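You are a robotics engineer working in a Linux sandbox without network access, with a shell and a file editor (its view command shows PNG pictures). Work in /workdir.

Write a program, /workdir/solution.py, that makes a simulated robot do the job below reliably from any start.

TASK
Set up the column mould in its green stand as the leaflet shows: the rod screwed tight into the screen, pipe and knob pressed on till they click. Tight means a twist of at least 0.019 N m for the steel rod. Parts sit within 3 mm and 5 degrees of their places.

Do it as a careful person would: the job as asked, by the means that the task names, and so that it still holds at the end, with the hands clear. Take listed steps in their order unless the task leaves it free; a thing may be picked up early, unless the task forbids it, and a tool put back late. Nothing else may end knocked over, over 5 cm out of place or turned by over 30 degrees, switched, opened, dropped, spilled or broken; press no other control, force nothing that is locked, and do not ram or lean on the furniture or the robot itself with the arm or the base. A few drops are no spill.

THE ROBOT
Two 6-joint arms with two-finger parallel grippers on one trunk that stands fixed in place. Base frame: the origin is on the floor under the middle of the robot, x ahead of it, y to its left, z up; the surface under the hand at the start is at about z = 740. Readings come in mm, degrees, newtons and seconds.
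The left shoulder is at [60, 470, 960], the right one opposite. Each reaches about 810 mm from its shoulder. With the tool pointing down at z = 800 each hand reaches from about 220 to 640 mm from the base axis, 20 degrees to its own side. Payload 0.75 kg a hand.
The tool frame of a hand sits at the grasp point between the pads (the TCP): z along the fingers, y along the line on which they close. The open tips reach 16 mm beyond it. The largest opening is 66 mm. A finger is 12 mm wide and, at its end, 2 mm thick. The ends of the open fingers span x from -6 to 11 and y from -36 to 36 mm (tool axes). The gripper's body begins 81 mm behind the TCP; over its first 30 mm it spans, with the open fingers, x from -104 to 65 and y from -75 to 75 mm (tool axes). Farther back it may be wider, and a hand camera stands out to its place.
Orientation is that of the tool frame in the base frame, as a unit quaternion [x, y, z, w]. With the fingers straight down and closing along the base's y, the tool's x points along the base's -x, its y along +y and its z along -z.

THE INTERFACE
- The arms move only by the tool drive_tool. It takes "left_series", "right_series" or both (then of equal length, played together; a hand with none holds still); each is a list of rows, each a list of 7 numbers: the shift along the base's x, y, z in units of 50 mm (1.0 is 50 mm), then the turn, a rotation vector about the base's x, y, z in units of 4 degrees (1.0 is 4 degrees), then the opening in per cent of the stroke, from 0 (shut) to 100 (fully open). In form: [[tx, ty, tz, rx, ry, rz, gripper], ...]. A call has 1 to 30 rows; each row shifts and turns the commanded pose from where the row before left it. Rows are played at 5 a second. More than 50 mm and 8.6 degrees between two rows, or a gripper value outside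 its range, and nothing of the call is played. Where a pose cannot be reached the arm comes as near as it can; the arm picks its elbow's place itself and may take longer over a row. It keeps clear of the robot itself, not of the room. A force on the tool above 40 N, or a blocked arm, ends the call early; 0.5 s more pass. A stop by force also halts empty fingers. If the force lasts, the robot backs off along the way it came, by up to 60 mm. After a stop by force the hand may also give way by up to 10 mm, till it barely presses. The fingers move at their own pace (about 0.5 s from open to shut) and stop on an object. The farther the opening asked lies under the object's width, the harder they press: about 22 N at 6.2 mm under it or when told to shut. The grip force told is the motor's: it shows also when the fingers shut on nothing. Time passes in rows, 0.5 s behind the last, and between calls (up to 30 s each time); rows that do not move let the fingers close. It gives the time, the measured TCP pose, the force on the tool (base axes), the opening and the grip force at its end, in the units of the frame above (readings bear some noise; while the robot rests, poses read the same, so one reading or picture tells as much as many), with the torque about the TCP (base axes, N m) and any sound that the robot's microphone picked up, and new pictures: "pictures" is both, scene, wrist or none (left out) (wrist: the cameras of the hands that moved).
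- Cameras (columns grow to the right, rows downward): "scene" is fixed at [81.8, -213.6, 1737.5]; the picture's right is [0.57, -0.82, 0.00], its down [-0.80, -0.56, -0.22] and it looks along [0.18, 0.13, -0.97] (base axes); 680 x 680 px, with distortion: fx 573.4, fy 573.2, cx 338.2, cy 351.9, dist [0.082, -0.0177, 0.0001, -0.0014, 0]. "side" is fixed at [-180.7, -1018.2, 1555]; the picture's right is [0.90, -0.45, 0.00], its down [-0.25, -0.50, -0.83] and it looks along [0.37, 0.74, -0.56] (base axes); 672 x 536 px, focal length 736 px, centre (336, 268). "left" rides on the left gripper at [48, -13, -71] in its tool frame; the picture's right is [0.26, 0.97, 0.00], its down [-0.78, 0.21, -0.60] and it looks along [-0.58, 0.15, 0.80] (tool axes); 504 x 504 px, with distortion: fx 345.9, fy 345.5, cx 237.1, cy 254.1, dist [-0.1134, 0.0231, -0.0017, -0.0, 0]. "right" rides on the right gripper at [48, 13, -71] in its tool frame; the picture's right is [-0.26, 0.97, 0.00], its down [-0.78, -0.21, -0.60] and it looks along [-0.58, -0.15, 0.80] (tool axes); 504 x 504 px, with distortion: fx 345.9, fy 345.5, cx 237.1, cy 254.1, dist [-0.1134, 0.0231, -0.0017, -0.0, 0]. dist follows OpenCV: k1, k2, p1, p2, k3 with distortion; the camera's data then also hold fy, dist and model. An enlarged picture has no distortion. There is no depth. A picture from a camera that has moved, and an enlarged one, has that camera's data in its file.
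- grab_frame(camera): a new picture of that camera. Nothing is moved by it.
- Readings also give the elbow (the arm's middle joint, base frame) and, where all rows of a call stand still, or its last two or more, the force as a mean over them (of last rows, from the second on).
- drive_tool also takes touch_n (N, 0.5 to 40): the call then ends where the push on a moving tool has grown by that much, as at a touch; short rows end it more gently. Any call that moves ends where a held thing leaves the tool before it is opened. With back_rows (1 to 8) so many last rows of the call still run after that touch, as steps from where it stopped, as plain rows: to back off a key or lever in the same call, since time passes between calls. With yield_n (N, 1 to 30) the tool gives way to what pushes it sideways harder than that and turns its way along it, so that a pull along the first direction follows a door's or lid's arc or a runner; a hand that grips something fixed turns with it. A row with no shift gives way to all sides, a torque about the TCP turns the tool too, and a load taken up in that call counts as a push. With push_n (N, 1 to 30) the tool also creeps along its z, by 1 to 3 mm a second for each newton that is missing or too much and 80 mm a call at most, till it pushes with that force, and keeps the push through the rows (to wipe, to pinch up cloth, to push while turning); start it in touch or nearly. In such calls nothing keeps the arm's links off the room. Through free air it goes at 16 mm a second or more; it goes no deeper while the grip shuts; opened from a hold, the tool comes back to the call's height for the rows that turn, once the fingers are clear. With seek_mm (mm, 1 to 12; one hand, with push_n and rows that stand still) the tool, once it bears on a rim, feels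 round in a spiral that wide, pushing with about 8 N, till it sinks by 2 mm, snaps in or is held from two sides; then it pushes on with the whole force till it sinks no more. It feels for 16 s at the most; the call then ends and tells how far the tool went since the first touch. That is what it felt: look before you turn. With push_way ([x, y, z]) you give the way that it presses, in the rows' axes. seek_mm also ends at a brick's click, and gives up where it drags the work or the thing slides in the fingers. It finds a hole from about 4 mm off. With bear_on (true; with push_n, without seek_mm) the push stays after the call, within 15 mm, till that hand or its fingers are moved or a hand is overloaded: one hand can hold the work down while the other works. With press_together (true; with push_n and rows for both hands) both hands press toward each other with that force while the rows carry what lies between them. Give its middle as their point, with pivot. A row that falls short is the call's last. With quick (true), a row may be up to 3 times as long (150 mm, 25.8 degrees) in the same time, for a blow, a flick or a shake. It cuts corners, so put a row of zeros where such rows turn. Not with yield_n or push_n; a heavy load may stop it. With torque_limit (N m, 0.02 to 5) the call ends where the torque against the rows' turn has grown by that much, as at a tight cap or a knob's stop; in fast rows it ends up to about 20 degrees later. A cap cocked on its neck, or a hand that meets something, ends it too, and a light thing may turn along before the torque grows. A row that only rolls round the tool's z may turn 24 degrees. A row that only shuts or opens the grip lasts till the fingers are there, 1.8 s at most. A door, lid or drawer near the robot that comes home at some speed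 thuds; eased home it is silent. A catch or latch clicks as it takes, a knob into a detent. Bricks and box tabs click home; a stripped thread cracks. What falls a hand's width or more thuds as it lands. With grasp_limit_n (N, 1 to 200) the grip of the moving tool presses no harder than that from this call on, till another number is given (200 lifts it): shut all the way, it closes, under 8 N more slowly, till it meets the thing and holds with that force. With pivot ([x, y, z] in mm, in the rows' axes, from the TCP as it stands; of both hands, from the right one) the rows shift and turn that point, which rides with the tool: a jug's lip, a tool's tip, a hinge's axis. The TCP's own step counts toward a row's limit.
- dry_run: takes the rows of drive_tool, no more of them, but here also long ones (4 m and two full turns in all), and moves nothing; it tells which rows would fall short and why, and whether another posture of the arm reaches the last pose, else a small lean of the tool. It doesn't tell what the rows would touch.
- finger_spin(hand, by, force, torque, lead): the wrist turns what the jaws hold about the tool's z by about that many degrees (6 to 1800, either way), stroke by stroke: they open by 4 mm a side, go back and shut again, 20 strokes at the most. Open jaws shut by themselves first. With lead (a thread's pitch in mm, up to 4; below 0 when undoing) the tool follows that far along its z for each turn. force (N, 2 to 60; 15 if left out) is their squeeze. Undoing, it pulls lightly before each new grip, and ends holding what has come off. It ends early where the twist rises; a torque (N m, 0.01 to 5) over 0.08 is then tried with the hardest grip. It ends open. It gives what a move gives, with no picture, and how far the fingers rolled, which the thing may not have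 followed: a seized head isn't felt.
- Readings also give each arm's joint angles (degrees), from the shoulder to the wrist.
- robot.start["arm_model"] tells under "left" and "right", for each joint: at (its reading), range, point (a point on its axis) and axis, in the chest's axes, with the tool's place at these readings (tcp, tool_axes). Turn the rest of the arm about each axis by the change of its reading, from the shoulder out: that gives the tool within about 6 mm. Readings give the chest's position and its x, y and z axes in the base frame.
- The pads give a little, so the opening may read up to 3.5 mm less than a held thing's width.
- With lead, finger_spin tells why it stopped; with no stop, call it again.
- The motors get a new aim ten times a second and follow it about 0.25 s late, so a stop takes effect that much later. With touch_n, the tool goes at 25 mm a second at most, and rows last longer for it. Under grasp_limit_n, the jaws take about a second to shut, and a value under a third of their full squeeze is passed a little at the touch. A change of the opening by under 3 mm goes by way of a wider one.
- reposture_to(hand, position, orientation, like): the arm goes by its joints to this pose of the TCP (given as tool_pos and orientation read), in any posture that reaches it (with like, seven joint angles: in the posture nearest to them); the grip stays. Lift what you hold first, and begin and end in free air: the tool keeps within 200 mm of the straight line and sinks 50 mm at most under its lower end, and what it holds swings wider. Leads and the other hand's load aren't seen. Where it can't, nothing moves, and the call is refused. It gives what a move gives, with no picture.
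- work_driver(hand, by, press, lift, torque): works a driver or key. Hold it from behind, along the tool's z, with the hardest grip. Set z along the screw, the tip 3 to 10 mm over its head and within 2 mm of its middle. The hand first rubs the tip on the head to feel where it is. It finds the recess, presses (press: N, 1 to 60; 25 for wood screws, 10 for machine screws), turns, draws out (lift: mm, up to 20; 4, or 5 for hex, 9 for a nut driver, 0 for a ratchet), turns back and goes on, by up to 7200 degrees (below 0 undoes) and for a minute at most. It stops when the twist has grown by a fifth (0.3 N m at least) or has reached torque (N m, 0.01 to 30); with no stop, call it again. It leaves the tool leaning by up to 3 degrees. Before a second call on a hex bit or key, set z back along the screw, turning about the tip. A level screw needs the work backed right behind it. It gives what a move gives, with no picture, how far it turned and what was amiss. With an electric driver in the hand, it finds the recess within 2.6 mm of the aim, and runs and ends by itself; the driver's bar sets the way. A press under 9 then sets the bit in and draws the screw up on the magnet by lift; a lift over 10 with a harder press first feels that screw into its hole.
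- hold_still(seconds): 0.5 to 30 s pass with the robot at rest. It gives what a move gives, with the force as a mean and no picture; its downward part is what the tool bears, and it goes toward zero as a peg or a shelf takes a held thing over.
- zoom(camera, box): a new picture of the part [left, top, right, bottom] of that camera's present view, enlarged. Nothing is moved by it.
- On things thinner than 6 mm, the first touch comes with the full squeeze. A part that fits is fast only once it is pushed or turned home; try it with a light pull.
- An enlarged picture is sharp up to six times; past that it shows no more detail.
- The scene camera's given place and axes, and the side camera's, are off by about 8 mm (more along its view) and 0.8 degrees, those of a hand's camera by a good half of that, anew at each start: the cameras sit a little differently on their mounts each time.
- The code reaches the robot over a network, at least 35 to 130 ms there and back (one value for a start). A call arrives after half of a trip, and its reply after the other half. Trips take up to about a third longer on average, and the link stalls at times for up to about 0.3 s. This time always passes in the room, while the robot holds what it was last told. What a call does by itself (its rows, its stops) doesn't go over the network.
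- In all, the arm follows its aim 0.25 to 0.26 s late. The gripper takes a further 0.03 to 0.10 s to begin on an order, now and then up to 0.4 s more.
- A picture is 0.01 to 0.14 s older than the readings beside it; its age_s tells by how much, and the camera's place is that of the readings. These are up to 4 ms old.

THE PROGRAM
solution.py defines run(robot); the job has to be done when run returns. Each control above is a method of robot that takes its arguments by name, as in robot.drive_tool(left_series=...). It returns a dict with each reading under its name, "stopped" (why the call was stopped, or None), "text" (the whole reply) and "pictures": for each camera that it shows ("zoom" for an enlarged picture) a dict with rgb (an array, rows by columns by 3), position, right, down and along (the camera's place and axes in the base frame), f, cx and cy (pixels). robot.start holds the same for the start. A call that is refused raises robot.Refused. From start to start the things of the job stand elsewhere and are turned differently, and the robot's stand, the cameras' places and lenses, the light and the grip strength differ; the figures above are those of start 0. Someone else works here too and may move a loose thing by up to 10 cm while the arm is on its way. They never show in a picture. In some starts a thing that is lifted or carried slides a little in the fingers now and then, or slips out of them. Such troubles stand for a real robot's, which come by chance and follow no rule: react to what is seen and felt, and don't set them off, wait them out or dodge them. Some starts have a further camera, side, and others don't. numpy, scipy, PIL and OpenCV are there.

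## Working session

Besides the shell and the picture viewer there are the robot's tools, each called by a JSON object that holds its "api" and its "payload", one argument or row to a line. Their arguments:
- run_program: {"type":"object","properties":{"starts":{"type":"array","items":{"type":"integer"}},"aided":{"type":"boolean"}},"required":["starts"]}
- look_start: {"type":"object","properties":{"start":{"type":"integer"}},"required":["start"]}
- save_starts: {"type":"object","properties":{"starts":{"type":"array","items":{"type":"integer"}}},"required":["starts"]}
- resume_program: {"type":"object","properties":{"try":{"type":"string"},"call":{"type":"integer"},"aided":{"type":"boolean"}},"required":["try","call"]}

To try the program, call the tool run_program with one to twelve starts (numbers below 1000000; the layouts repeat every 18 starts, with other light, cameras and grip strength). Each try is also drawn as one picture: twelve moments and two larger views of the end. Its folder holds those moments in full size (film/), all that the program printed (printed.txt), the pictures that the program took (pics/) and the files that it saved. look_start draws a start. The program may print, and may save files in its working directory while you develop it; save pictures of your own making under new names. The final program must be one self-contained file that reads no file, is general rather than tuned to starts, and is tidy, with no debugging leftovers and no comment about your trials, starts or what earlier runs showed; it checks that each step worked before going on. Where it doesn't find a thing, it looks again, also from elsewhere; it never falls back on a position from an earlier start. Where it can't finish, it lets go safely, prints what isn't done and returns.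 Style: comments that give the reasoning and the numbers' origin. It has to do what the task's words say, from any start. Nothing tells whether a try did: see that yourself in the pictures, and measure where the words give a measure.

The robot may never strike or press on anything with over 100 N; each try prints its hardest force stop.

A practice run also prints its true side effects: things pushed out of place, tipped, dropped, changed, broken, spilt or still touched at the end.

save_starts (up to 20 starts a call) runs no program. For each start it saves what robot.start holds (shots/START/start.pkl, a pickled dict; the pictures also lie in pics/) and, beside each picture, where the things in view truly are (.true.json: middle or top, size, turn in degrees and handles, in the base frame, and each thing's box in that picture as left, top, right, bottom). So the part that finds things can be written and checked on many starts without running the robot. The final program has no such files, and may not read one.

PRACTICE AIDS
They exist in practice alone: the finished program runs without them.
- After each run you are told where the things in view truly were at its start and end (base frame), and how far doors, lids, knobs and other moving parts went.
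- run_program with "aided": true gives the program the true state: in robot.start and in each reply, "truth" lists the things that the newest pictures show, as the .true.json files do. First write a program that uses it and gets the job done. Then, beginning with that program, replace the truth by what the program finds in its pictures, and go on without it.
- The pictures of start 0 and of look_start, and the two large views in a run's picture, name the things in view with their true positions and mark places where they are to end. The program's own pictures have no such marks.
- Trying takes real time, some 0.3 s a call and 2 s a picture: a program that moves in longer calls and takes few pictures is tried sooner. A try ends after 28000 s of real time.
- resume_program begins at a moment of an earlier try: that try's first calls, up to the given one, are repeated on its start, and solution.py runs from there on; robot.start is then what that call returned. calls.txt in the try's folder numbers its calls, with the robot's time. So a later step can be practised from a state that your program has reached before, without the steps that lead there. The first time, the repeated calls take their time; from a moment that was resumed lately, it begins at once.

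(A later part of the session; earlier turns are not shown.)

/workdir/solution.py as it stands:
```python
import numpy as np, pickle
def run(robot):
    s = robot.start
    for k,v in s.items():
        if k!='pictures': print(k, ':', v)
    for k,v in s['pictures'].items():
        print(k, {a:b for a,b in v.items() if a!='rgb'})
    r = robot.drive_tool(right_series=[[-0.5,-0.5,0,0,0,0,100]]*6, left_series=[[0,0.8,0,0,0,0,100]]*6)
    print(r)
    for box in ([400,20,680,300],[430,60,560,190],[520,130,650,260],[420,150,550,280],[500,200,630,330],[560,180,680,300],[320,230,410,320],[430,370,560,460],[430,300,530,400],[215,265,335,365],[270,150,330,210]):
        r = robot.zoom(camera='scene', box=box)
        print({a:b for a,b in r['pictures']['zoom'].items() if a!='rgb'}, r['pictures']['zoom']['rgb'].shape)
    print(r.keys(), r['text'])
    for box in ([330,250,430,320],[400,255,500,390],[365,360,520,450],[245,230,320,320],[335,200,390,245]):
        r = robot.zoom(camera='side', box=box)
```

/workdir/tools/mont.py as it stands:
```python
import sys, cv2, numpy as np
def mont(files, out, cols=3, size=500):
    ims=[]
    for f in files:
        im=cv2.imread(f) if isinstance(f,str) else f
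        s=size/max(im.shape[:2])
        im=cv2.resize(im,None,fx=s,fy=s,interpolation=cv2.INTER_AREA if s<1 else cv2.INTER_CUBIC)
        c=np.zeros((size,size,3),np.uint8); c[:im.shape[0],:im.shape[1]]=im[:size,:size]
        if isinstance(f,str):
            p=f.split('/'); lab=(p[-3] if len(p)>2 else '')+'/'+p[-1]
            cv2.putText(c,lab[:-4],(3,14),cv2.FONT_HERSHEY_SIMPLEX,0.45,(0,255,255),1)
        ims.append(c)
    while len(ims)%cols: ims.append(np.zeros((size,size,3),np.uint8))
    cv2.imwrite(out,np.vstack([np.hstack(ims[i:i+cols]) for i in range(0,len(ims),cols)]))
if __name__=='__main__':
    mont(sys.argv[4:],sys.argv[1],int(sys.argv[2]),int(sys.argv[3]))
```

View /workdir/tmp/a.png

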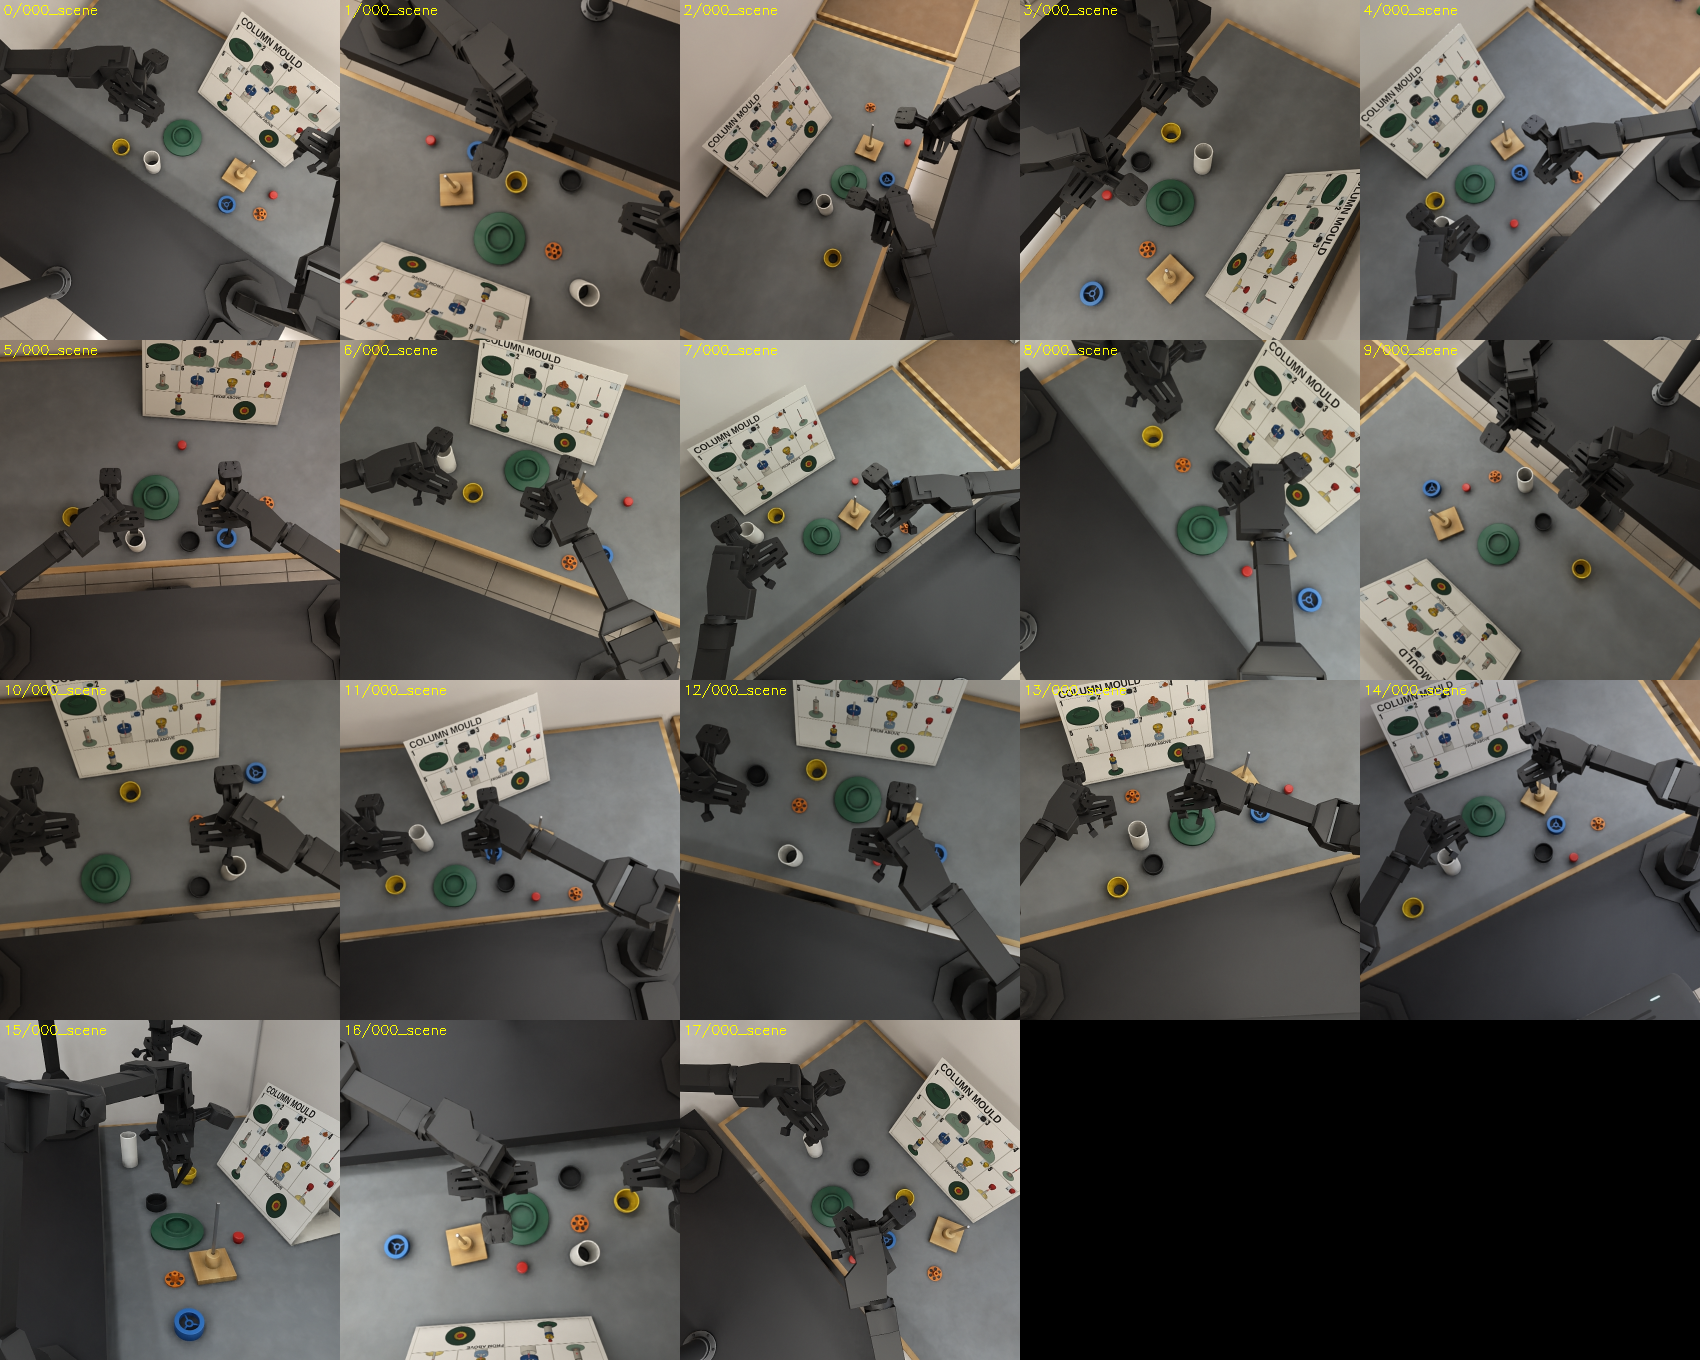

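```bash
cd /workdir; python3 - <<'EOF'
import json,glob,pickle,numpy as np
for s in range(18):
    th={}
    for f in glob.glob(f'shots/{s}/pics/*.true.json'):
        for t in json.load(open(f))['things']: th[t['name']]=t
    st=pickle.load(open(f'shots/{s}/start.pkl','rb'))
    print(s,' '.join(f"{k.split()[-1][:5]}({t['centre'][0]:.0f},{t['centre'][1]:.0f})" for k,t in sorted(th.items()) if k!='steel rod'), 'lyaw',th.get('column mould leaflet',{}).get('yaw'))
    sz=' '.join(f"{t['size'][0]:.0f}x{t['size'][2]:.0f}@{t['foot_top_z'][0]:.0f}" for k,t in sorted(th.items()) if 'leaf' not in k)
    if s==0: sz0=sz
    print('     ','same' if sz==sz0 else sz, st['left_tool_pos'],st['right_tool_pos'],st['chest position'],st['pictures']['scene']['position'],st['pictures']['scene']['f'],st['pictures']['right']['f'],st['pictures']['left']['f'])
EOF
```

```text
0 leafl(644,-205) cup(474,163) scree(324,-408) stand(402,-37) pipe(253,-13) colla(241,115) knob(402,-410) guide(285,-298) holde(398,-278) lyaw -100.0
      same [287.7, 40.0, 1045.1] [445.2, -394.0, 1003.9] [0.1, 0.0, 960.1] [  81.8 -213.6 1737.5] 573.4 345.9 345.9
1 cup(258,116) scree(454,143) stand(478,-4) pipe(519,241) colla(324,-20) knob(303,-290) guide(282,-155) holde(402,-166) lyaw None
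      same [362.6, 263.3, 1034.0] [286.6, -43.8, 1072.5] [0.0, 0.1, 960.1] [ 499.1   34.9 1714.6] 709.7 345.9 345.9
2 cup(648,33) scree(565,-432) stand(520,-86) pipe(558,43) colla(462,194) knob(365,-328) guide(388,-149) holde(499,-249) lyaw None
      same [348.8, 61.2, 998.2] [311.0, -169.1, 1053.2] [0.0, -0.1, 959.9] [ 386.9  229.7 1741.7] 550.0 345.9 345.9
3 cup(277,58) scree(443,-141) stand(419,3) pipe(436,149) colla(303,180) knob(258,-81) guide(392,-310) holde(539,-170) lyaw None
      same [324.4, 142.1, 1003.6] [338.4, -103.5, 1016.8] [0.0, -0.0, 959.8] [ 625.9 -220.3 1727. ] 711.1 345.9 345.9
4 cup(368,162) scree(299,-231) stand(535,41) pipe(478,202) colla(576,176) knob(336,41) guide(450,-97) holde(561,-142) lyaw None
      same [370.0, 195.3, 975.1] [326.2, -137.5, 1013.8] [0.0, 0.0, 960.0] [ 197.2   79.4 1756. ] 593.8 345.9 345.9
5 cup(316,-73) scree(417,-312) stand(457,19) pipe(321,83) colla(405,264) knob(614,-70) guide(318,-181) holde(438,-178) lyaw None
      same [332.0, 122.9, 981.9] [319.0, -153.7, 1022.3] [-0.2, 0.2, 960.1] [1.2190e+02 1.8000e+00 2.1088e+03] 926.8 345.9 345.9
6 cup(405,-169) scree(361,-268) stand(594,-55) pipe(527,183) colla(458,69) knob(596,-375) guide(411,-350) holde(562,-225) lyaw None
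      same [336.3, 111.5, 1036.3] [370.4, -194.9, 1035.7] [-0.1, -0.1, 960.1] [  20.8 -224.  2053. ] 926.8 345.9 345.9
7 cup(262,-114) scree(265,-227) stand(427,49) pipe(570,242) colla(585,140) knob(529,-185) guide(405,-303) holde(421,-100) lyaw None
      same [349.1, 230.9, 1080.5] [267.9, -109.6, 1080.8] [-0.1, 0.0, 960.0] [ 161.7  110.6 1743.2] 545.6 345.9 345.9
8 leafl(614,-38) cup(440,46) scree(365,135) stand(288,-54) pipe(435,-104) colla(343,249) knob(309,-215) guide(388,-366) holde(404,-213) lyaw -88.0
      same [316.0, 160.1, 1049.9] [329.0, -130.9, 1004.9] [-0.1, 0.1, 959.8] [ 111.6 -241.9 1738.3] 727.3 345.9 345.9
9 cup(379,-32) scree(363,-268) stand(532,-97) pipe(318,-164) colla(418,162) knob(461,-311) guide(541,-398) holde(596,-273) lyaw None
      same [289.1, 29.7, 1067.1] [308.2, -175.1, 1079.1] [0.1, -0.2, 959.9] [ 557.2   81.  1752. ] 605.4 345.9 345.9
10 cup(264,-96) scree(454,-111) stand(314,166) pipe(302,-187) colla(555,75) knob(337,-293) guide(585,-296) holde(447,-304) lyaw None
      same [356.8, 218.1, 1039.0] [327.0, -136.1, 1050.3] [0.0, 0.0, 960.0] [ 177.3   -3.7 1771.5] 736.0 345.9 345.9
11 leafl(704,-91) cup(314,-121) scree(256,-340) stand(327,44) pipe(482,135) colla(342,225) knob(258,-211) guide(423,-90) holde(452,-242) lyaw -72.0
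      same [322.6, 146.1, 1053.4] [337.2, -107.6, 1006.2] [-0.0, 0.1, 960.1] [  53.4 -116.3 1792. ] 667.0 345.9 345.9
12 cup(491,249) scree(439,109) stand(500,-54) pipe(284,84) colla(546,82) knob(336,-155) guide(398,-315) holde(489,-197) lyaw None
      same [355.1, 221.3, 990.2] [323.7, -142.8, 1041.0] [-0.0, 0.0, 960.1] [ 239.6  -81.  1730.7] 671.7 345.9 345.9
13 leafl(726,14) cup(326,74) scree(561,85) stand(425,-71) pipe(408,95) colla(279,187) knob(458,-387) guide(405,-279) holde(518,-253) lyaw -91.0
      same [394.9, 211.2, 976.8] [346.6, -70.1, 1021.9] [-0.1, -0.1, 960.0] [ -70.3   78.4 2049.9] 926.8 345.9 345.9
14 leafl(757,-98) cup(297,-164) scree(308,-366) stand(497,-52) pipe(387,107) colla(316,258) knob(241,-239) guide(363,-243) holde(472,-240) lyaw -94.0
      same [340.3, 97.1, 1003.6] [395.6, -215.4, 1002.6] [-0.0, 0.1, 959.9] [ -73.2   75.1 2070. ] 894.1 345.9 345.9
15 leafl(691,96) cup(326,93) scree(326,-186) stand(364,-25) pipe(273,345) colla(440,206) knob(509,-87) guide(331,-308) holde(418,-165) lyaw -81.0
      same [350.9, 227.4, 1050.6] [335.8, -111.7, 976.9] [-0.1, 0.1, 960.1] [ 216.9 -721.4 1360.8] 714.7 345.9 345.9
16 leafl(699,-103) cup(270,114) scree(391,122) stand(359,-23) pipe(471,111) colla(352,241) knob(484,-38) guide(395,-340) holde(410,-169) lyaw -94.0
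      same [358.5, 216.4, 1019.9] [344.4, -82.3, 1015.9] [-0.1, 0.0, 960.0] [ 527.4  -67.2 1751.2] 801.3 345.9 345.9
17 cup(476,124) scree(422,-293) stand(315,84) pipe(397,277) colla(510,-56) knob(254,-93) guide(376,-117) holde(537,-230) lyaw None
      same [359.7, 213.9, 1040.9] [276.0, -89.2, 1053.3] [-0.1, 0.2, 960.0] [ 236.9 -111.1 1721.4] 596.9 345.9 345.9
```

```bash
cd /workdir; python3 - <<'EOF'
import json,glob,pickle,numpy as np
for s in range(18):
    th={}
    for f in glob.glob(f'shots/{s}/pics/*.true.json'):
        for t in json.load(open(f))['things']: th[t['name']]=t
    st=pickle.load(open(f'shots/{s}/start.pkl','rb'))
    am=st['arm_model']
    L=np.array(am['left']['point']);R=np.array(am['right']['point'])
    print(s,L[1],R[1],np.round([np.linalg.norm(R[3]-R[1]),np.linalg.norm(R[5]-R[3]),np.linalg.norm(np.array(am['right']['tcp'])-R[5])]),
      ' '.join(f"{k.split()[-1][:5]}({np.hypot(*(t['centre'][:2]-L[1,:2])):.0f},{np.hypot(*(t['centre'][:2]-R[1,:2])):.0f})" for k,t in sorted(th.items()) if k!='steel rod' and 'leaf' not in k))
for s in range(18):
    st=pickle.load(open(f'shots/{s}/start.pkl','rb'))
    print(s,[(k,p['rgb'].shape[:2],p['cx'],p['cy'],p.get('dist',[0])[0]) for k,p in st['pictures'].items()][:3], st['pictures']['side']['position'])
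EOF
```

```text
0 [ 60. 470.   0.] [  60. -470.    0.] [306. 300. 200.] cup(515,756) scree(917,271) stand(612,552) pipe(520,496) colla(398,612) knob(944,347) guide(800,283) holde(821,389)
1 [ 60. 470.   0.] [  60. -470.    0.] [306. 300. 200.] cup(406,619) scree(512,729) stand(632,626) pipe(513,846) colla(557,522) knob(798,302) guide(663,385) holde(722,458)
2 [ 60. 470.   0.] [  60. -470.    0.] [306. 300. 200.] cup(733,774) scree(1034,506) stand(722,599) pipe(656,715) colla(488,776) knob(854,336) guide(701,459) holde(842,491)
3 [ 60. 470.   0.] [  60. -470.    0.] [306. 300. 200.] cup(466,571) scree(721,505) stand(589,594) pipe(494,724) colla(378,694) knob(585,436) guide(848,369) holde(799,565)
4 [ 60. 470.   0.] [  60. -470.    0.] [306. 300. 200.] cup(436,703) scree(741,338) stand(640,698) pipe(497,791) colla(594,827) knob(510,581) guide(688,540) holde(791,599)
5 [ 60. 470.   0.] [  60. -470.    0.] [306. 300. 200.] cup(600,472) scree(860,390) stand(601,630) pipe(467,611) colla(402,811) knob(774,683) guide(700,387) holde(750,478)
6 [ 60. 470.   0.] [  60. -470.    0.] [306. 300. 200.] cup(726,458) scree(797,362) stand(749,676) pipe(548,803) colla(565,670) knob(1001,544) guide(892,371) holde(857,559)
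7 [ 60. 470.   0.] [  60. -470.    0.] [306. 300. 200.] cup(618,409) scree(727,318) stand(559,636) pipe(559,876) colla(620,805) knob(806,549) guide(846,383) holde(675,517)
8 [ 60. 470.   0.] [  60. -470.    0.] [306. 300. 200.] cup(569,641) scree(453,678) stand(571,474) pipe(686,524) colla(359,773) knob(729,356) guide(898,344) holde(765,429)
9 [ 60. 470.   0.] [  60. -470.    0.] [306. 300. 200.] cup(595,542) scree(798,364) stand(738,602) pipe(684,400) colla(472,726) knob(878,431) guide(992,486) holde(916,571)
10 [ 60. 470.   0.] [  60. -470.    0.] [306. 300. 200.] cup(602,426) scree(702,533) stand(396,685) pipe(700,372) colla(633,736) knob(812,329) guide(929,553) holde(865,421)
11 [ 60. 470.   0.] [  60. -470.    0.] [306. 300. 200.] cup(643,432) scree(833,235) stand(503,579) pipe(539,738) colla(374,750) knob(709,326) guide(667,526) holde(813,453)
12 [ 60. 470.   0.] [  60. -470.    0.] [306. 300. 200.] cup(484,838) scree(523,692) stand(684,606) pipe(446,598) colla(622,735) knob(683,419) guide(855,372) holde(793,508)
13 [ 60. 470.   0.] [  60. -470.    0.] [306. 300. 200.] cup(477,606) scree(632,748) stand(653,541) pipe(512,664) colla(358,693) knob(945,407) guide(825,394) holde(856,507)
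14 [ 60. 470.   0.] [  60. -470.    0.] [306. 300. 200.] cup(677,387) scree(872,269) stand(681,605) pipe(489,663) colla(332,772) knob(732,293) guide(775,379) holde(821,472)
15 [ 60. 470.   0.] [  60. -470.    0.] [306. 300. 200.] cup(461,623) scree(708,389) stand(581,539) pipe(247,842) colla(463,775) knob(715,590) guide(824,316) holde(729,470)
16 [ 60. 470.   0.] [  60. -470.    0.] [306. 300. 200.] cup(413,621) scree(480,678) stand(577,538) pipe(546,712) colla(371,769) knob(662,605) guide(877,359) holde(729,462)
17 [ 60. 470.   0.] [  60. -470.    0.] [306. 300. 200.] cup(541,725) scree(845,403) stand(463,610) pipe(388,819) colla(692,611) knob(595,424) guide(667,474) holde(847,534)
0 [('scene', (680, 680), 338.2, 351.9, np.float64(0.082)), ('right', (504, 504), 237.1, 254.1, np.float64(-0.1134)), ('left', (504, 504), 237.1, 254.1, np.float64(-0.1134))] [ -180.7 -1018.2  1555. ]
1 [('scene', (680, 680), 338.2, 351.9, np.float64(0.082)), ('right', (504, 504), 237.1, 254.1, np.float64(-0.1134)), ('left', (504, 504), 237.1, 254.1, np.float64(-0.1134))] [ 216.3 -683.7 1361. ]
2 [('scene', (680, 680), 338.2, 351.9, np.float64(0.082)), ('right', (504, 504), 237.1, 254.1, np.float64(-0.1134)), ('left', (504, 504), 237.1, 254.1, np.float64(-0.1134))] [  86.8 -667.7 1487.1]
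3 [('scene', (680, 680), 338.2, 351.9, np.float64(0.082)), ('right', (504, 504), 237.1, 254.1, np.float64(-0.1134)), ('left', (504, 504), 237.1, 254.1, np.float64(-0.1134))] [-255.  -599.7 1827.2]
4 [('scene', (680, 680), 338.2, 351.9, np.float64(0.082)), ('right', (504, 504), 237.1, 254.1, np.float64(-0.1134)), ('left', (504, 504), 237.1, 254.1, np.float64(-0.1134))] [ 371.6 -742.2 1361.4]
5 [('scene', (680, 680), 338.2, 351.9, np.float64(0.082)), ('right', (504, 504), 237.1, 254.1, np.float64(-0.1134)), ('left', (504, 504), 237.1, 254.1, np.float64(-0.1134))] [ 801.4 -488.5 1524. ]
6 [('scene', (680, 680), 338.2, 351.9, np.float64(0.082)), ('right', (504, 504), 237.1, 254.1, np.float64(-0.1134)), ('left', (504, 504), 237.1, 254.1, np.float64(-0.1134))] [ 715.4  298.8 1605.4]
7 [('scene', (680, 680), 338.2, 351.9, np.float64(0.082)), ('right', (504, 504), 237.1, 254.1, np.float64(-0.1134)), ('left', (504, 504), 237.1, 254.1, np.float64(-0.1134))] [  62.5 -665.7 1422. ]
8 [('scene', (680, 680), 338.2, 351.9, np.float64(0.082)), ('right', (504, 504), 237.1, 254.1, np.float64(-0.1134)), ('left', (504, 504), 237.1, 254.1, np.float64(-0.1134))] [  85.9 -767.4 1356.9]
9 [('scene', (680, 680), 338.2, 351.9, np.float64(0.082)), ('right', (504, 504), 237.1, 254.1, np.float64(-0.1134)), ('left', (504, 504), 237.1, 254.1, np.float64(-0.1134))] [  83.4 -683.4 1502. ]
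10 [('scene', (680, 680), 338.2, 351.9, np.float64(0.082)), ('right', (504, 504), 237.1, 254.1, np.float64(-0.1134)), ('left', (504, 504), 237.1, 254.1, np.float64(-0.1134))] [ 134.3 -664.2 1483.7]
11 [('scene', (680, 680), 338.2, 351.9, np.float64(0.082)), ('right', (504, 504), 237.1, 254.1, np.float64(-0.1134)), ('left', (504, 504), 237.1, 254.1, np.float64(-0.1134))] [-258.3  414.1 1415.7]
12 [('scene', (680, 680), 338.2, 351.9, np.float64(0.082)), ('right', (504, 504), 237.1, 254.1, np.float64(-0.1134)), ('left', (504, 504), 237.1, 254.1, np.float64(-0.1134))] [-110.1  444.5 1398.8]
13 [('scene', (680, 680), 338.2, 351.9, np.float64(0.082)), ('right', (504, 504), 237.1, 254.1, np.float64(-0.1134)), ('left', (504, 504), 237.1, 254.1, np.float64(-0.1134))] [-115.4  358.5 1503.9]
14 [('scene', (680, 680), 338.2, 351.9, np.float64(0.082)), ('right', (504, 504), 237.1, 254.1, np.float64(-0.1134)), ('left', (504, 504), 237.1, 254.1, np.float64(-0.1134))] [ 760.2 -396.1 1628.9]
15 [('scene', (680, 680), 338.2, 351.9, np.float64(0.082)), ('right', (504, 504), 237.1, 254.1, np.float64(-0.1134)), ('left', (504, 504), 237.1, 254.1, np.float64(-0.1134))] [  640.6 -1224.9  1904.3]
16 [('scene', (680, 680), 338.2, 351.9, np.float64(0.082)), ('right', (504, 504), 237.1, 254.1, np.float64(-0.1134)), ('left', (504, 504), 237.1, 254.1, np.float64(-0.1134))] [  40.2 -827.4 1043. ]
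17 [('scene', (680, 680), 338.2, 351.9, np.float64(0.082)), ('right', (504, 504), 237.1, 254.1, np.float64(-0.1134)), ('left', (504, 504), 237.1, 254.1, np.float64(-0.1134))] [ 665.6 -715.7 1787.6]
```

{"api": "look_start", "payload": {
  "start": 6
}}

```text
time: 0.0
left_tool_pos: [336.3, 111.5, 1036.3]
left_orientation: [0.001, 1.0, 0.005, -0.003]
left_ft_force: [0.6, -0.2, 0.3]
left_torque: [-0.04, -0.01, 0.01]
left_width: 65.7
left_grasp_force: 0.2
left_joint angles: [52.4, 19.3, 0.0, 68.3, 0.0, 93.2, 52.3]
left_elbow: [153.6, 344.8, 1222.1]
right_tool_pos: [370.4, -194.9, 1035.7]
right_orientation: [0.0, 1.0, -0.004, -0.004]
right_ft_force: [0.3, -0.1, -0.2]
right_torque: [-0.04, 0.03, -0.02]
right_width: 66.1
right_grasp_force: 0.1
right_joint angles: [41.6, 11.4, 0.0, 79.9, 0.0, 89.4, 41.5]
right_elbow: [148.7, -394.4, 1243.6]
chest position: [-0.1, -0.1, 960.1]
chest axes: [[1.0, -0.0002, 0.0], [0.0002, 1.0, 0.0], [0.0, 0.0, 1.0]]
pictures: runs/003_start6/pics/000_scene.png, runs/003_start6/pics/000_right.png, runs/003_start6/pics/000_left.png, runs/003_start6/pics/000_side.png
```

```bash
cd /workdir; python3 tools/mont.py tmp/a.png 2 680 runs/003_start6/pics/000_scene.png runs/003_start6/pics/000_side.png shots/16/pics/000_side.png shots/2/pics/000_side.png
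```

```text
(no output)
```

View /workdir/tmp/a.png

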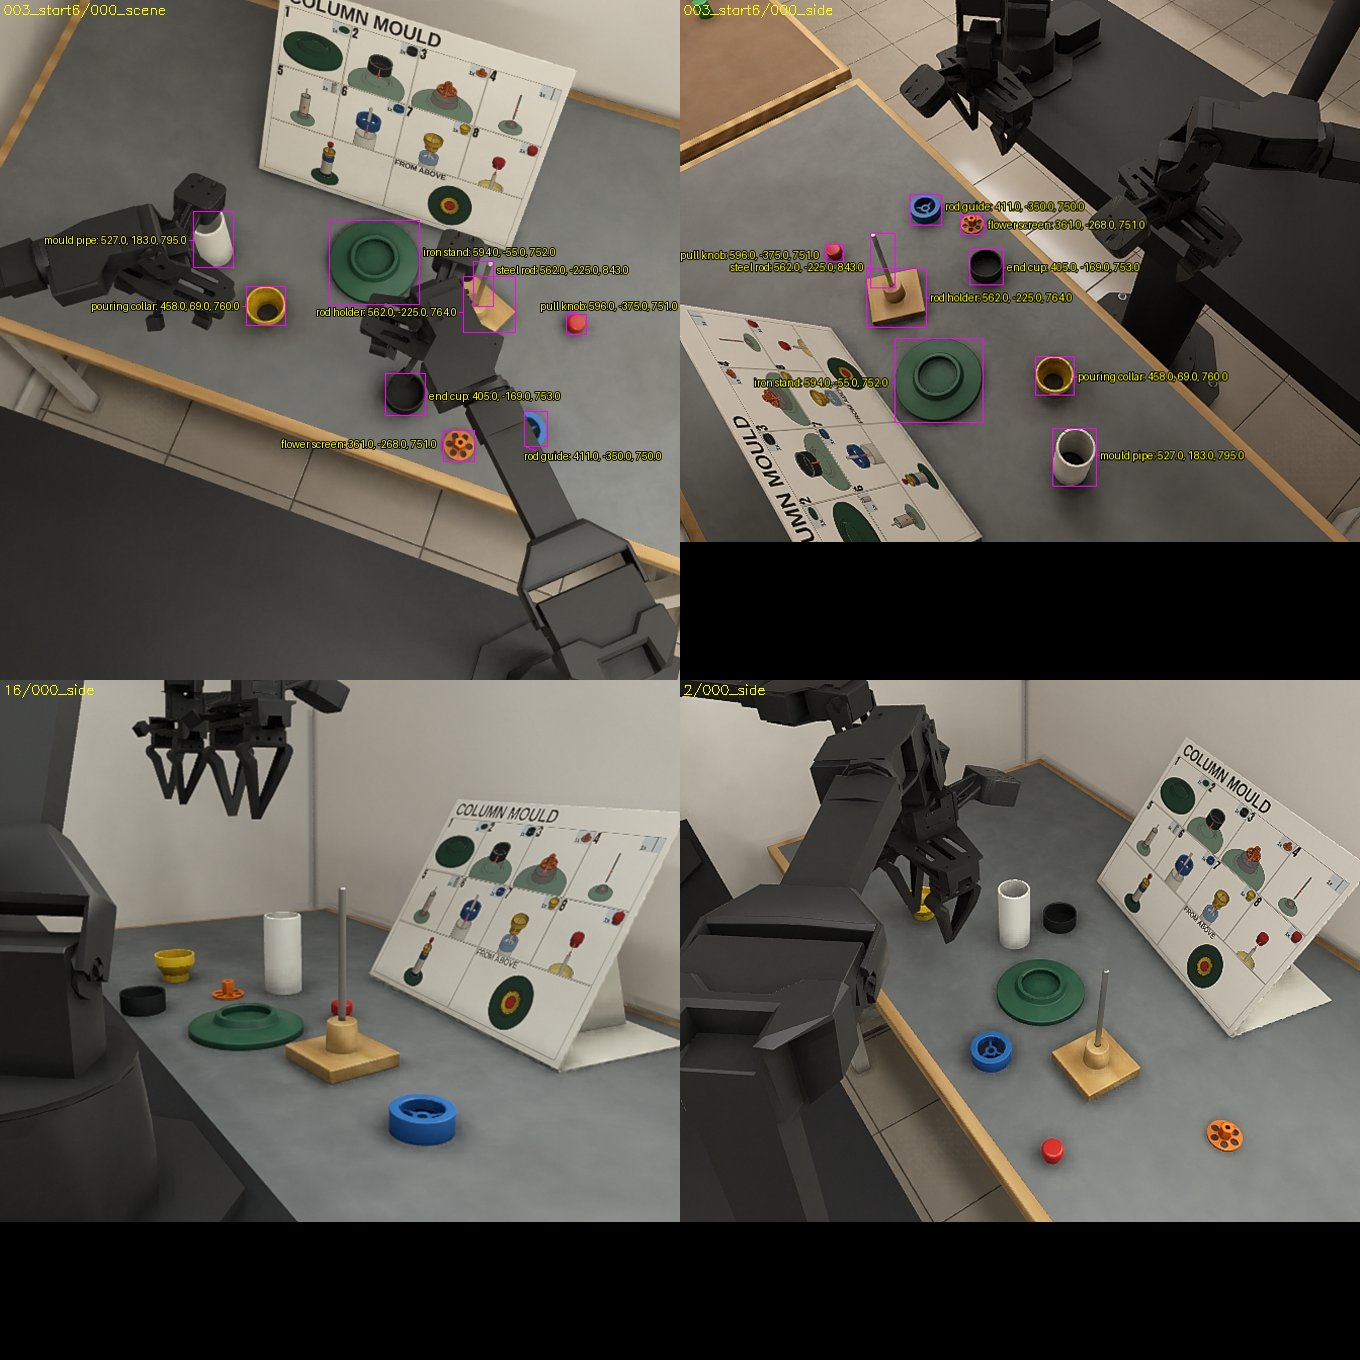

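```bash
cd /workdir; mkdir -p exp; cat > exp/base0.py <<'EOF'
import numpy as np, pickle, cv2
from scipy.spatial.transform import Rotation as Rot
np.set_printoptions(precision=2, suppress=True, linewidth=200)
DOWN = np.diag([-1.0, 1.0, -1.0])
def ori(yaw, pitch=0):
    return (Rot.from_euler('z', yaw, degrees=True) * Rot.from_euler('y', -pitch, degrees=True)).as_matrix() @ DOWN
class Arm:
    def __init__(s, robot, side):
        s.robot, s.side = robot, side
        s.take(robot.start); s.cp, s.cR = s.p.copy(), s.R.copy(); s.g = 100 if s.r[side+'_grasp_force']<3 else 0
    def take(s, r):
        s.r = r; s.p = np.array(r[s.side+'_tool_pos']); s.R = Rot.from_quat(r[s.side+'_orientation']).as_matrix()
        s.f = np.array(r[s.side+'_ft_force']); s.w = r[s.side+'_width']
    def rows(s, rows, **kw):
        r = s.robot.drive_tool(**{s.side+'_series': [[float(v) for v in x] for x in rows]}, **kw); s.take(r)
        if r['stopped']: print('STOP', r['stopped'])
        return r
    def to(s, p, R=None, g=None, step=30, **kw):
        R = s.cR if R is None else R
        if g is not None: s.g = g
        d = np.array(p, float)-s.cp; w = Rot.from_matrix(R@s.cR.T).as_rotvec(degrees=True)
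        n = int(max(1, np.ceil(np.linalg.norm(d)/step), np.ceil(np.linalg.norm(w)/8)))
        row = [*(d/n/50), *(w/n/4), s.g]
        while n > 0:
            r = s.rows([row]*min(n, 30), **kw); n -= 30
        s.cp, s.cR = np.array(p, float), R
        return r
    def by(s, d, **kw): return s.to(s.cp+np.array(d), **kw)
    def show(s, tag=''):
        print(tag, s.side, 't', s.r['time'], 'p', s.p, 'err', s.p-s.cp, 'rot', Rot.from_matrix(s.R@s.cR.T).as_rotvec(degrees=True), 'f', s.f, 'w', s.w, s.r[s.side+'_grasp_force'])
def truth(r): return {t['name'].split()[-1]: t for t in r['truth']}
def extra(r):
    return [l for l in r['text'].split('\n') if not l.startswith(('left','right','chest','time'))]
EOF
cat exp/base0.py > solution.py; cat >> solution.py <<'EOF'
def run(robot):
    T = truth(robot.start)
    R = Arm(robot,'right'); L = Arm(robot,'left')
    L.to([300,300,1045])
    st = np.array(T['stand']['centre'])
    log=[]
    def snap(a,tag):
        r = robot.grab_frame(camera=a.side); a.show(tag)
        log.append(dict(tag=tag,side=a.side,pic=r['pictures'][a.side],read={k:v for k,v in a.r.items() if k!='pictures'}))
    R.to([st[0],st[1],1000], ori(50)); snap(R,'stand')
    for z in (950,900,850,800):
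        R.to([st[0],st[1],z]); snap(R,'stand')
    R.to([st[0],st[1],850]); snap(R,'stand')
    for ax in range(3):
        for sgn in (1,1,1,1,1,-1,-1,-1,-1,-1):
            d=np.zeros(3); d[ax]=sgn*1.5
            R.by(d); snap(R,'stand')
    R.to([st[0],st[1],900]);
    for yaw in (0,100,150):
        R.to([st[0],st[1],900],ori(yaw)); snap(R,'stand')
    R.to([st[0],st[1],1000],ori(20))
    for name in ('guide','screen','knob'):
        c=T[name]['centre']
        R.to([c[0],c[1],1000],ori(-40)); R.to([c[0],c[1],850]); snap(R,name)
        R.to([c[0],c[1],1000])
    pickle.dump(log,open('log.pkl','wb'))
EOF
```

```text
(no output)
```

{"api": "run_program", "payload": {
  "starts": [0],
  "aided": true
}}

```text
start 0: the program ran to its end; ended at 62 s after 93 calls; force stops 0; side effects: none; picture: runs/004_start0/film.png
truly, at the start (base frame, mm): iron stand middle [402.0, -37.0, 752.0], turned 5.0 degrees; end cup middle [474.0, 163.0, 753.0], turned 149.0 degrees; flower screen middle [324.0, -408.0, 751.0], turned -115.0 degrees; rod guide middle [285.0, -298.0, 750.0], turned -140.0 degrees; pouring collar middle [241.0, 115.0, 760.0], turned -49.0 degrees; steel rod middle [398.0, -278.0, 843.0], turned -90.0 degrees; mould pipe middle [253.0, -13.0, 795.0], turned -131.0 degrees; pull knob middle [402.0, -410.0, 751.0], turned -21.0 degrees; rod holder middle [398.0, -278.0, 764.0], turned -90.0 degrees; column mould leaflet middle [644.0, -205.0, 873.0], turned -100.0 degrees
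truly, at the end (base frame, mm): iron stand middle [402.0, -37.0, 752.0], turned 5.0 degrees; end cup middle [474.0, 163.0, 753.0], turned 149.0 degrees; flower screen middle [324.0, -408.0, 751.0], turned -115.0 degrees; rod guide middle [285.0, -298.0, 750.0], turned -140.0 degrees; pouring collar middle [241.0, 115.0, 760.0], turned -49.0 degrees; steel rod middle [398.0, -278.0, 843.0], turned -90.0 degrees; mould pipe middle [253.0, -13.0, 795.0], turned -131.0 degrees; pull knob middle [402.0, -410.0, 751.0], turned -21.0 degrees; rod holder middle [398.0, -278.0, 764.0], turned -90.0 degrees; column mould leaflet middle [644.0, -205.0, 873.0], turned -100.0 degrees
[-10.6 -13.2  -1.6] w 65.9 0.0
stand right t 23.8 p [401.  -32.7 845.1] err [-1.  -1.7 -4.9] rot [-0.3   0.37  0.05] f [3.8 3.5 0.5] w 65.9 0.0
stand right t 24.7 p [400.2 -33.5 843.8] err [-1.8 -1.  -6.2] rot [-0.5   0.53  0.05] f [ 7.9 10.4  2.1] w 65.9 0.1
stand right t 25.5 p [399.  -35.  840.4] err [-3.  -1.  -9.6] rot [-0.65  0.58 -0.05] f [ 9.6 13.1  0.5] w 65.9 0.0
stand right t 26.3 p [398.6 -37.  837.5] err [ -3.4  -1.5 -12.5] rot [-0.9   0.84 -0.1 ] f [10.7 14.9 -0.1] w 65.9 0.0
stand right t 27.1 p [398.1 -39.5 834.1] err [ -3.9  -2.5 -15.9] rot [-1.2   1.21 -0.2 ] f [12.1 17.4 -1.9] w 65.9 0.1
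stand right t 28.0 p [398.  -39.6 834.1] err [ -4.   -2.6 -17.4] rot [-1.2   1.21 -0.2 ] f [12.8 17.6 -3.2] w 65.9 0.0
stand right t 28.8 p [398.  -39.7 834.2] err [ -4.   -2.7 -18.8] rot [-1.2   1.21 -0.2 ] f [10.9 14.6 -4.1] w 65.9 0.0
stand right t 29.6 p [397.8 -41.  834.4] err [ -4.2  -4.  -20.1] rot [-1.4   1.37 -0.2 ] f [ 2.   2.  -5.1] w 65.9 0.0
stand right t 30.5 p [397.9 -41.2 835.6] err [ -4.1  -4.2 -20.4] rot [-1.5   1.32 -0.2 ] f [-1.5 -3.6 -6.4] w 65.9 0.1
stand right t 31.3 p [397.7 -41.4 836.6] err [ -4.3  -4.4 -20.9] rot [-1.55  1.43 -0.2 ] f [-2.  -2.5 -6.4] w 65.9 0.1
stand right t 32.1 p [397.9 -41.3 837. ] err [ -4.1  -4.3 -19. ] rot [-1.5   1.32 -0.2 ] f [ 2.6  3.8 -5.4] w 65.9 0.1
stand right t 32.9 p [398.2 -40.8 837.2] err [ -3.8  -3.8 -17.3] rot [-1.5   1.32 -0.2 ] f [ 3.1  4.1 -4.2] w 65.9 0.1
stand right t 33.8 p [399.  -39.8 837.4] err [ -3.   -2.8 -15.6] rot [-1.15  1.11 -0.2 ] f [13.2 16.7 -1.1] w 65.9 0.0
stand right t 34.6 p [399.2 -39.6 837.5] err [ -2.8  -2.6 -14. ] rot [-1.1  1.  -0.2] f [11.5 15.8 -1. ] w 65.9 0.0
stand right t 35.4 p [399.2 -39.2 837.3] err [ -2.8  -2.2 -12.7] rot [-0.95  0.95 -0.2 ] f [10.9 14.3 -1.2] w 65.9 0.1
stand right t 38.4 p [400.9 -40.2 882.3] err [ -1.1  -3.2 -17.7] rot [-1.95  0.69  0.23] f [ 7.8  8.7 -1.4] w 65.9 0.1
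stand right t 41.6 p [399.6 -38.8 883.3] err [ -2.4  -1.8 -16.7] rot [-0.96  1.71 -0.34] f [-1.4 -1.3 -4.7] w 65.9 0.1
stand right t 43.6 p [401.1 -38.5 894. ] err [-0.9 -1.5 -6. ] rot [-1.05  1.82 -0.38] f [-5.2 -5.6 -1. ] w 65.9 0.0
guide right t 51.8 p [ 284.9 -297.   859.3] err [-0.1  1.   9.3] rot [-0.78 -0.81  0.23] f [0.9 1.2 5.7] w 65.9 0.0
screen right t 56.4 p [ 324.7 -406.5  859.2] err [0.7 1.5 9.2] rot [-0.57 -0.89  0.12] f [1.7 1.2 6. ] w 65.9 0.1
knob right t 60.8 p [ 401.6 -408.   859.3] err [-0.4  2.   9.3] rot [-0.64 -0.74  0.01] f [1.4 1.  5.7] w 65.9 0.1
```

```bash
cd /workdir; head -23 runs/004_start0/printed.txt; ls runs/004_start0 . ; P=runs/004_start0/pics; F=($(ls $P/*right.png)); python3 tools/mont.py tmp/a.png 4 400 ${F[1]} ${F[3]} ${F[4]} ${F[5]} ${F[-5]} ${F[-3]} ${F[-2]} ${F[-1]}
```

```text
stand right t 5.3 p [403.7 -37.8 998.8] err [ 1.7 -0.8 -1.2] rot [ 0.26 -0.01 -0.35] f [-14.2 -17.3  -7.7] w 65.9 0.0
stand right t 6.4 p [402.4 -37.9 928.9] err [  0.4  -0.9 -21.1] rot [-1.35  1.27 -0.31] f [17.9 23.3  2.7] w 65.9 0.1
stand right t 7.4 p [401.  -39.1 885.7] err [ -1.   -2.1 -14.3] rot [-0.95  0.95 -0.2 ] f [13.2 16.5  0. ] w 65.9 0.1
stand right t 8.4 p [401.9 -37.2 854.4] err [-0.1 -0.2  4.4] rot [ 0.61 -0.22 -0.2 ] f [2.1 2.6 4.6] w 65.9 0.0
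stand right t 9.4 p [401.5 -36.8 804.7] err [-0.5  0.2  4.7] rot [ 0.61 -0.22 -0.2 ] f [2.5 2.3 4.9] w 65.9 0.0
stand right t 10.5 p [397.3 -42.6 826.8] err [ -4.7  -5.6 -23.2] rot [-1.55  1.43 -0.2 ] f [ 0.4  0.  -6.9] w 65.9 0.2
stand right t 11.3 p [398.1 -41.5 829.1] err [ -5.4  -4.5 -20.9] rot [-1.35  1.27 -0.2 ] f [-2.1 -2.4 -6.4] w 65.9 0.1
stand right t 12.1 p [399.9 -41.5 831.2] err [ -5.1  -4.5 -18.8] rot [-1.2   1.21 -0.1 ] f [-3.7 -3.3 -5.8] w 65.9 0.0
stand right t 12.9 p [401.  -41.  832.9] err [ -5.5  -4.  -17.1] rot [-1.1  1.  -0.1] f [-5.  -5.6 -5.6] w 65.9 0.2
stand right t 13.8 p [403.4 -41.  835. ] err [ -4.6  -4.  -15. ] rot [-0.8   0.89 -0.1 ] f [-4.8 -6.8 -4.2] w 65.9 0.0
stand right t 14.6 p [405.4 -39.1 840.1] err [-4.1 -2.1 -9.9] rot [-0.59  0.73 -0.1 ] f [-8.2 -9.4 -2.4] w 65.9 0.1
stand right t 15.4 p [405.6 -38.7 841.2] err [-2.4 -1.7 -8.8] rot [-0.55  0.63 -0.1 ] f [-1.6 -2.8 -1.4] w 65.9 0.0
stand right t 16.3 p [405.  -39.6 839.9] err [ -1.5  -2.6 -10.1] rot [-0.7   0.69 -0.1 ] f [10.2 11.9  0. ] w 65.9 0.1
stand right t 17.1 p [403.3 -40.8 837.2] err [ -1.7  -3.8 -12.8] rot [-0.95  0.95 -0.1 ] f [12.3 13.1  0.2] w 65.9 0.0
stand right t 17.9 p [401.8 -40.7 835.4] err [ -1.7  -3.7 -14.6] rot [-0.95  0.95 -0.1 ] f [12.5 15.4 -0.3] w 65.9 0.1
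stand right t 18.8 p [400.2 -41.4 833.7] err [ -1.8  -4.4 -16.3] rot [-1.2   1.21 -0.1 ] f [14.1 16.7 -1.9] w 65.9 0.0
stand right t 19.6 p [399.2 -40.8 833.8] err [ -2.8  -5.3 -16.2] rot [-1.2   1.21 -0.1 ] f [-0.9 -3.2 -4.3] w 65.9 0.1
stand right t 20.4 p [399.7 -38.9 836.3] err [ -2.3  -4.9 -13.7] rot [-0.95  0.95 -0.1 ] f [-5.2 -7.5 -5.2] w 65.9 0.0
stand right t 21.2 p [400.3 -36.4 839.7] err [ -1.7  -3.9 -10.3] rot [-0.7   0.69 -0.1 ] f [-7.3 -9.6 -3.4] w 65.9 0.1
stand right t 22.1 p [400.4 -35.1 841.5] err [-1.6 -4.1 -8.5] rot [-0.55  0.63 -0.1 ] f [ -8.1 -11.7  -3.3] w 65.9 0.0
stand right t 23.0 p [401.  -32.8 845. ] err [-1.  -3.3 -5. ] rot [-0.35  0.47 -0.1 ] f [-10.6 -13.2  -1.6] w 65.9 0.0
stand right t 23.8 p [401.  -32.7 845.1] err [-1.  -1.7 -4.9] rot [-0.3   0.37  0.05] f [3.8 3.5 0.5] w 65.9 0.0
stand right t 24.7 p [400.2 -33.5 843.8] err [-1.8 -1.  -6.2] rot [-0.5   0.53  0.05] f [ 7.9 10.4  2.1] w 65.9 0.1
.:
exp
pics
runs
shots
solution.py
start0
tmp
tools

runs/004_start0:
calls.txt
film
film.png
log.pkl
pics
printed.txt
solution.py
```

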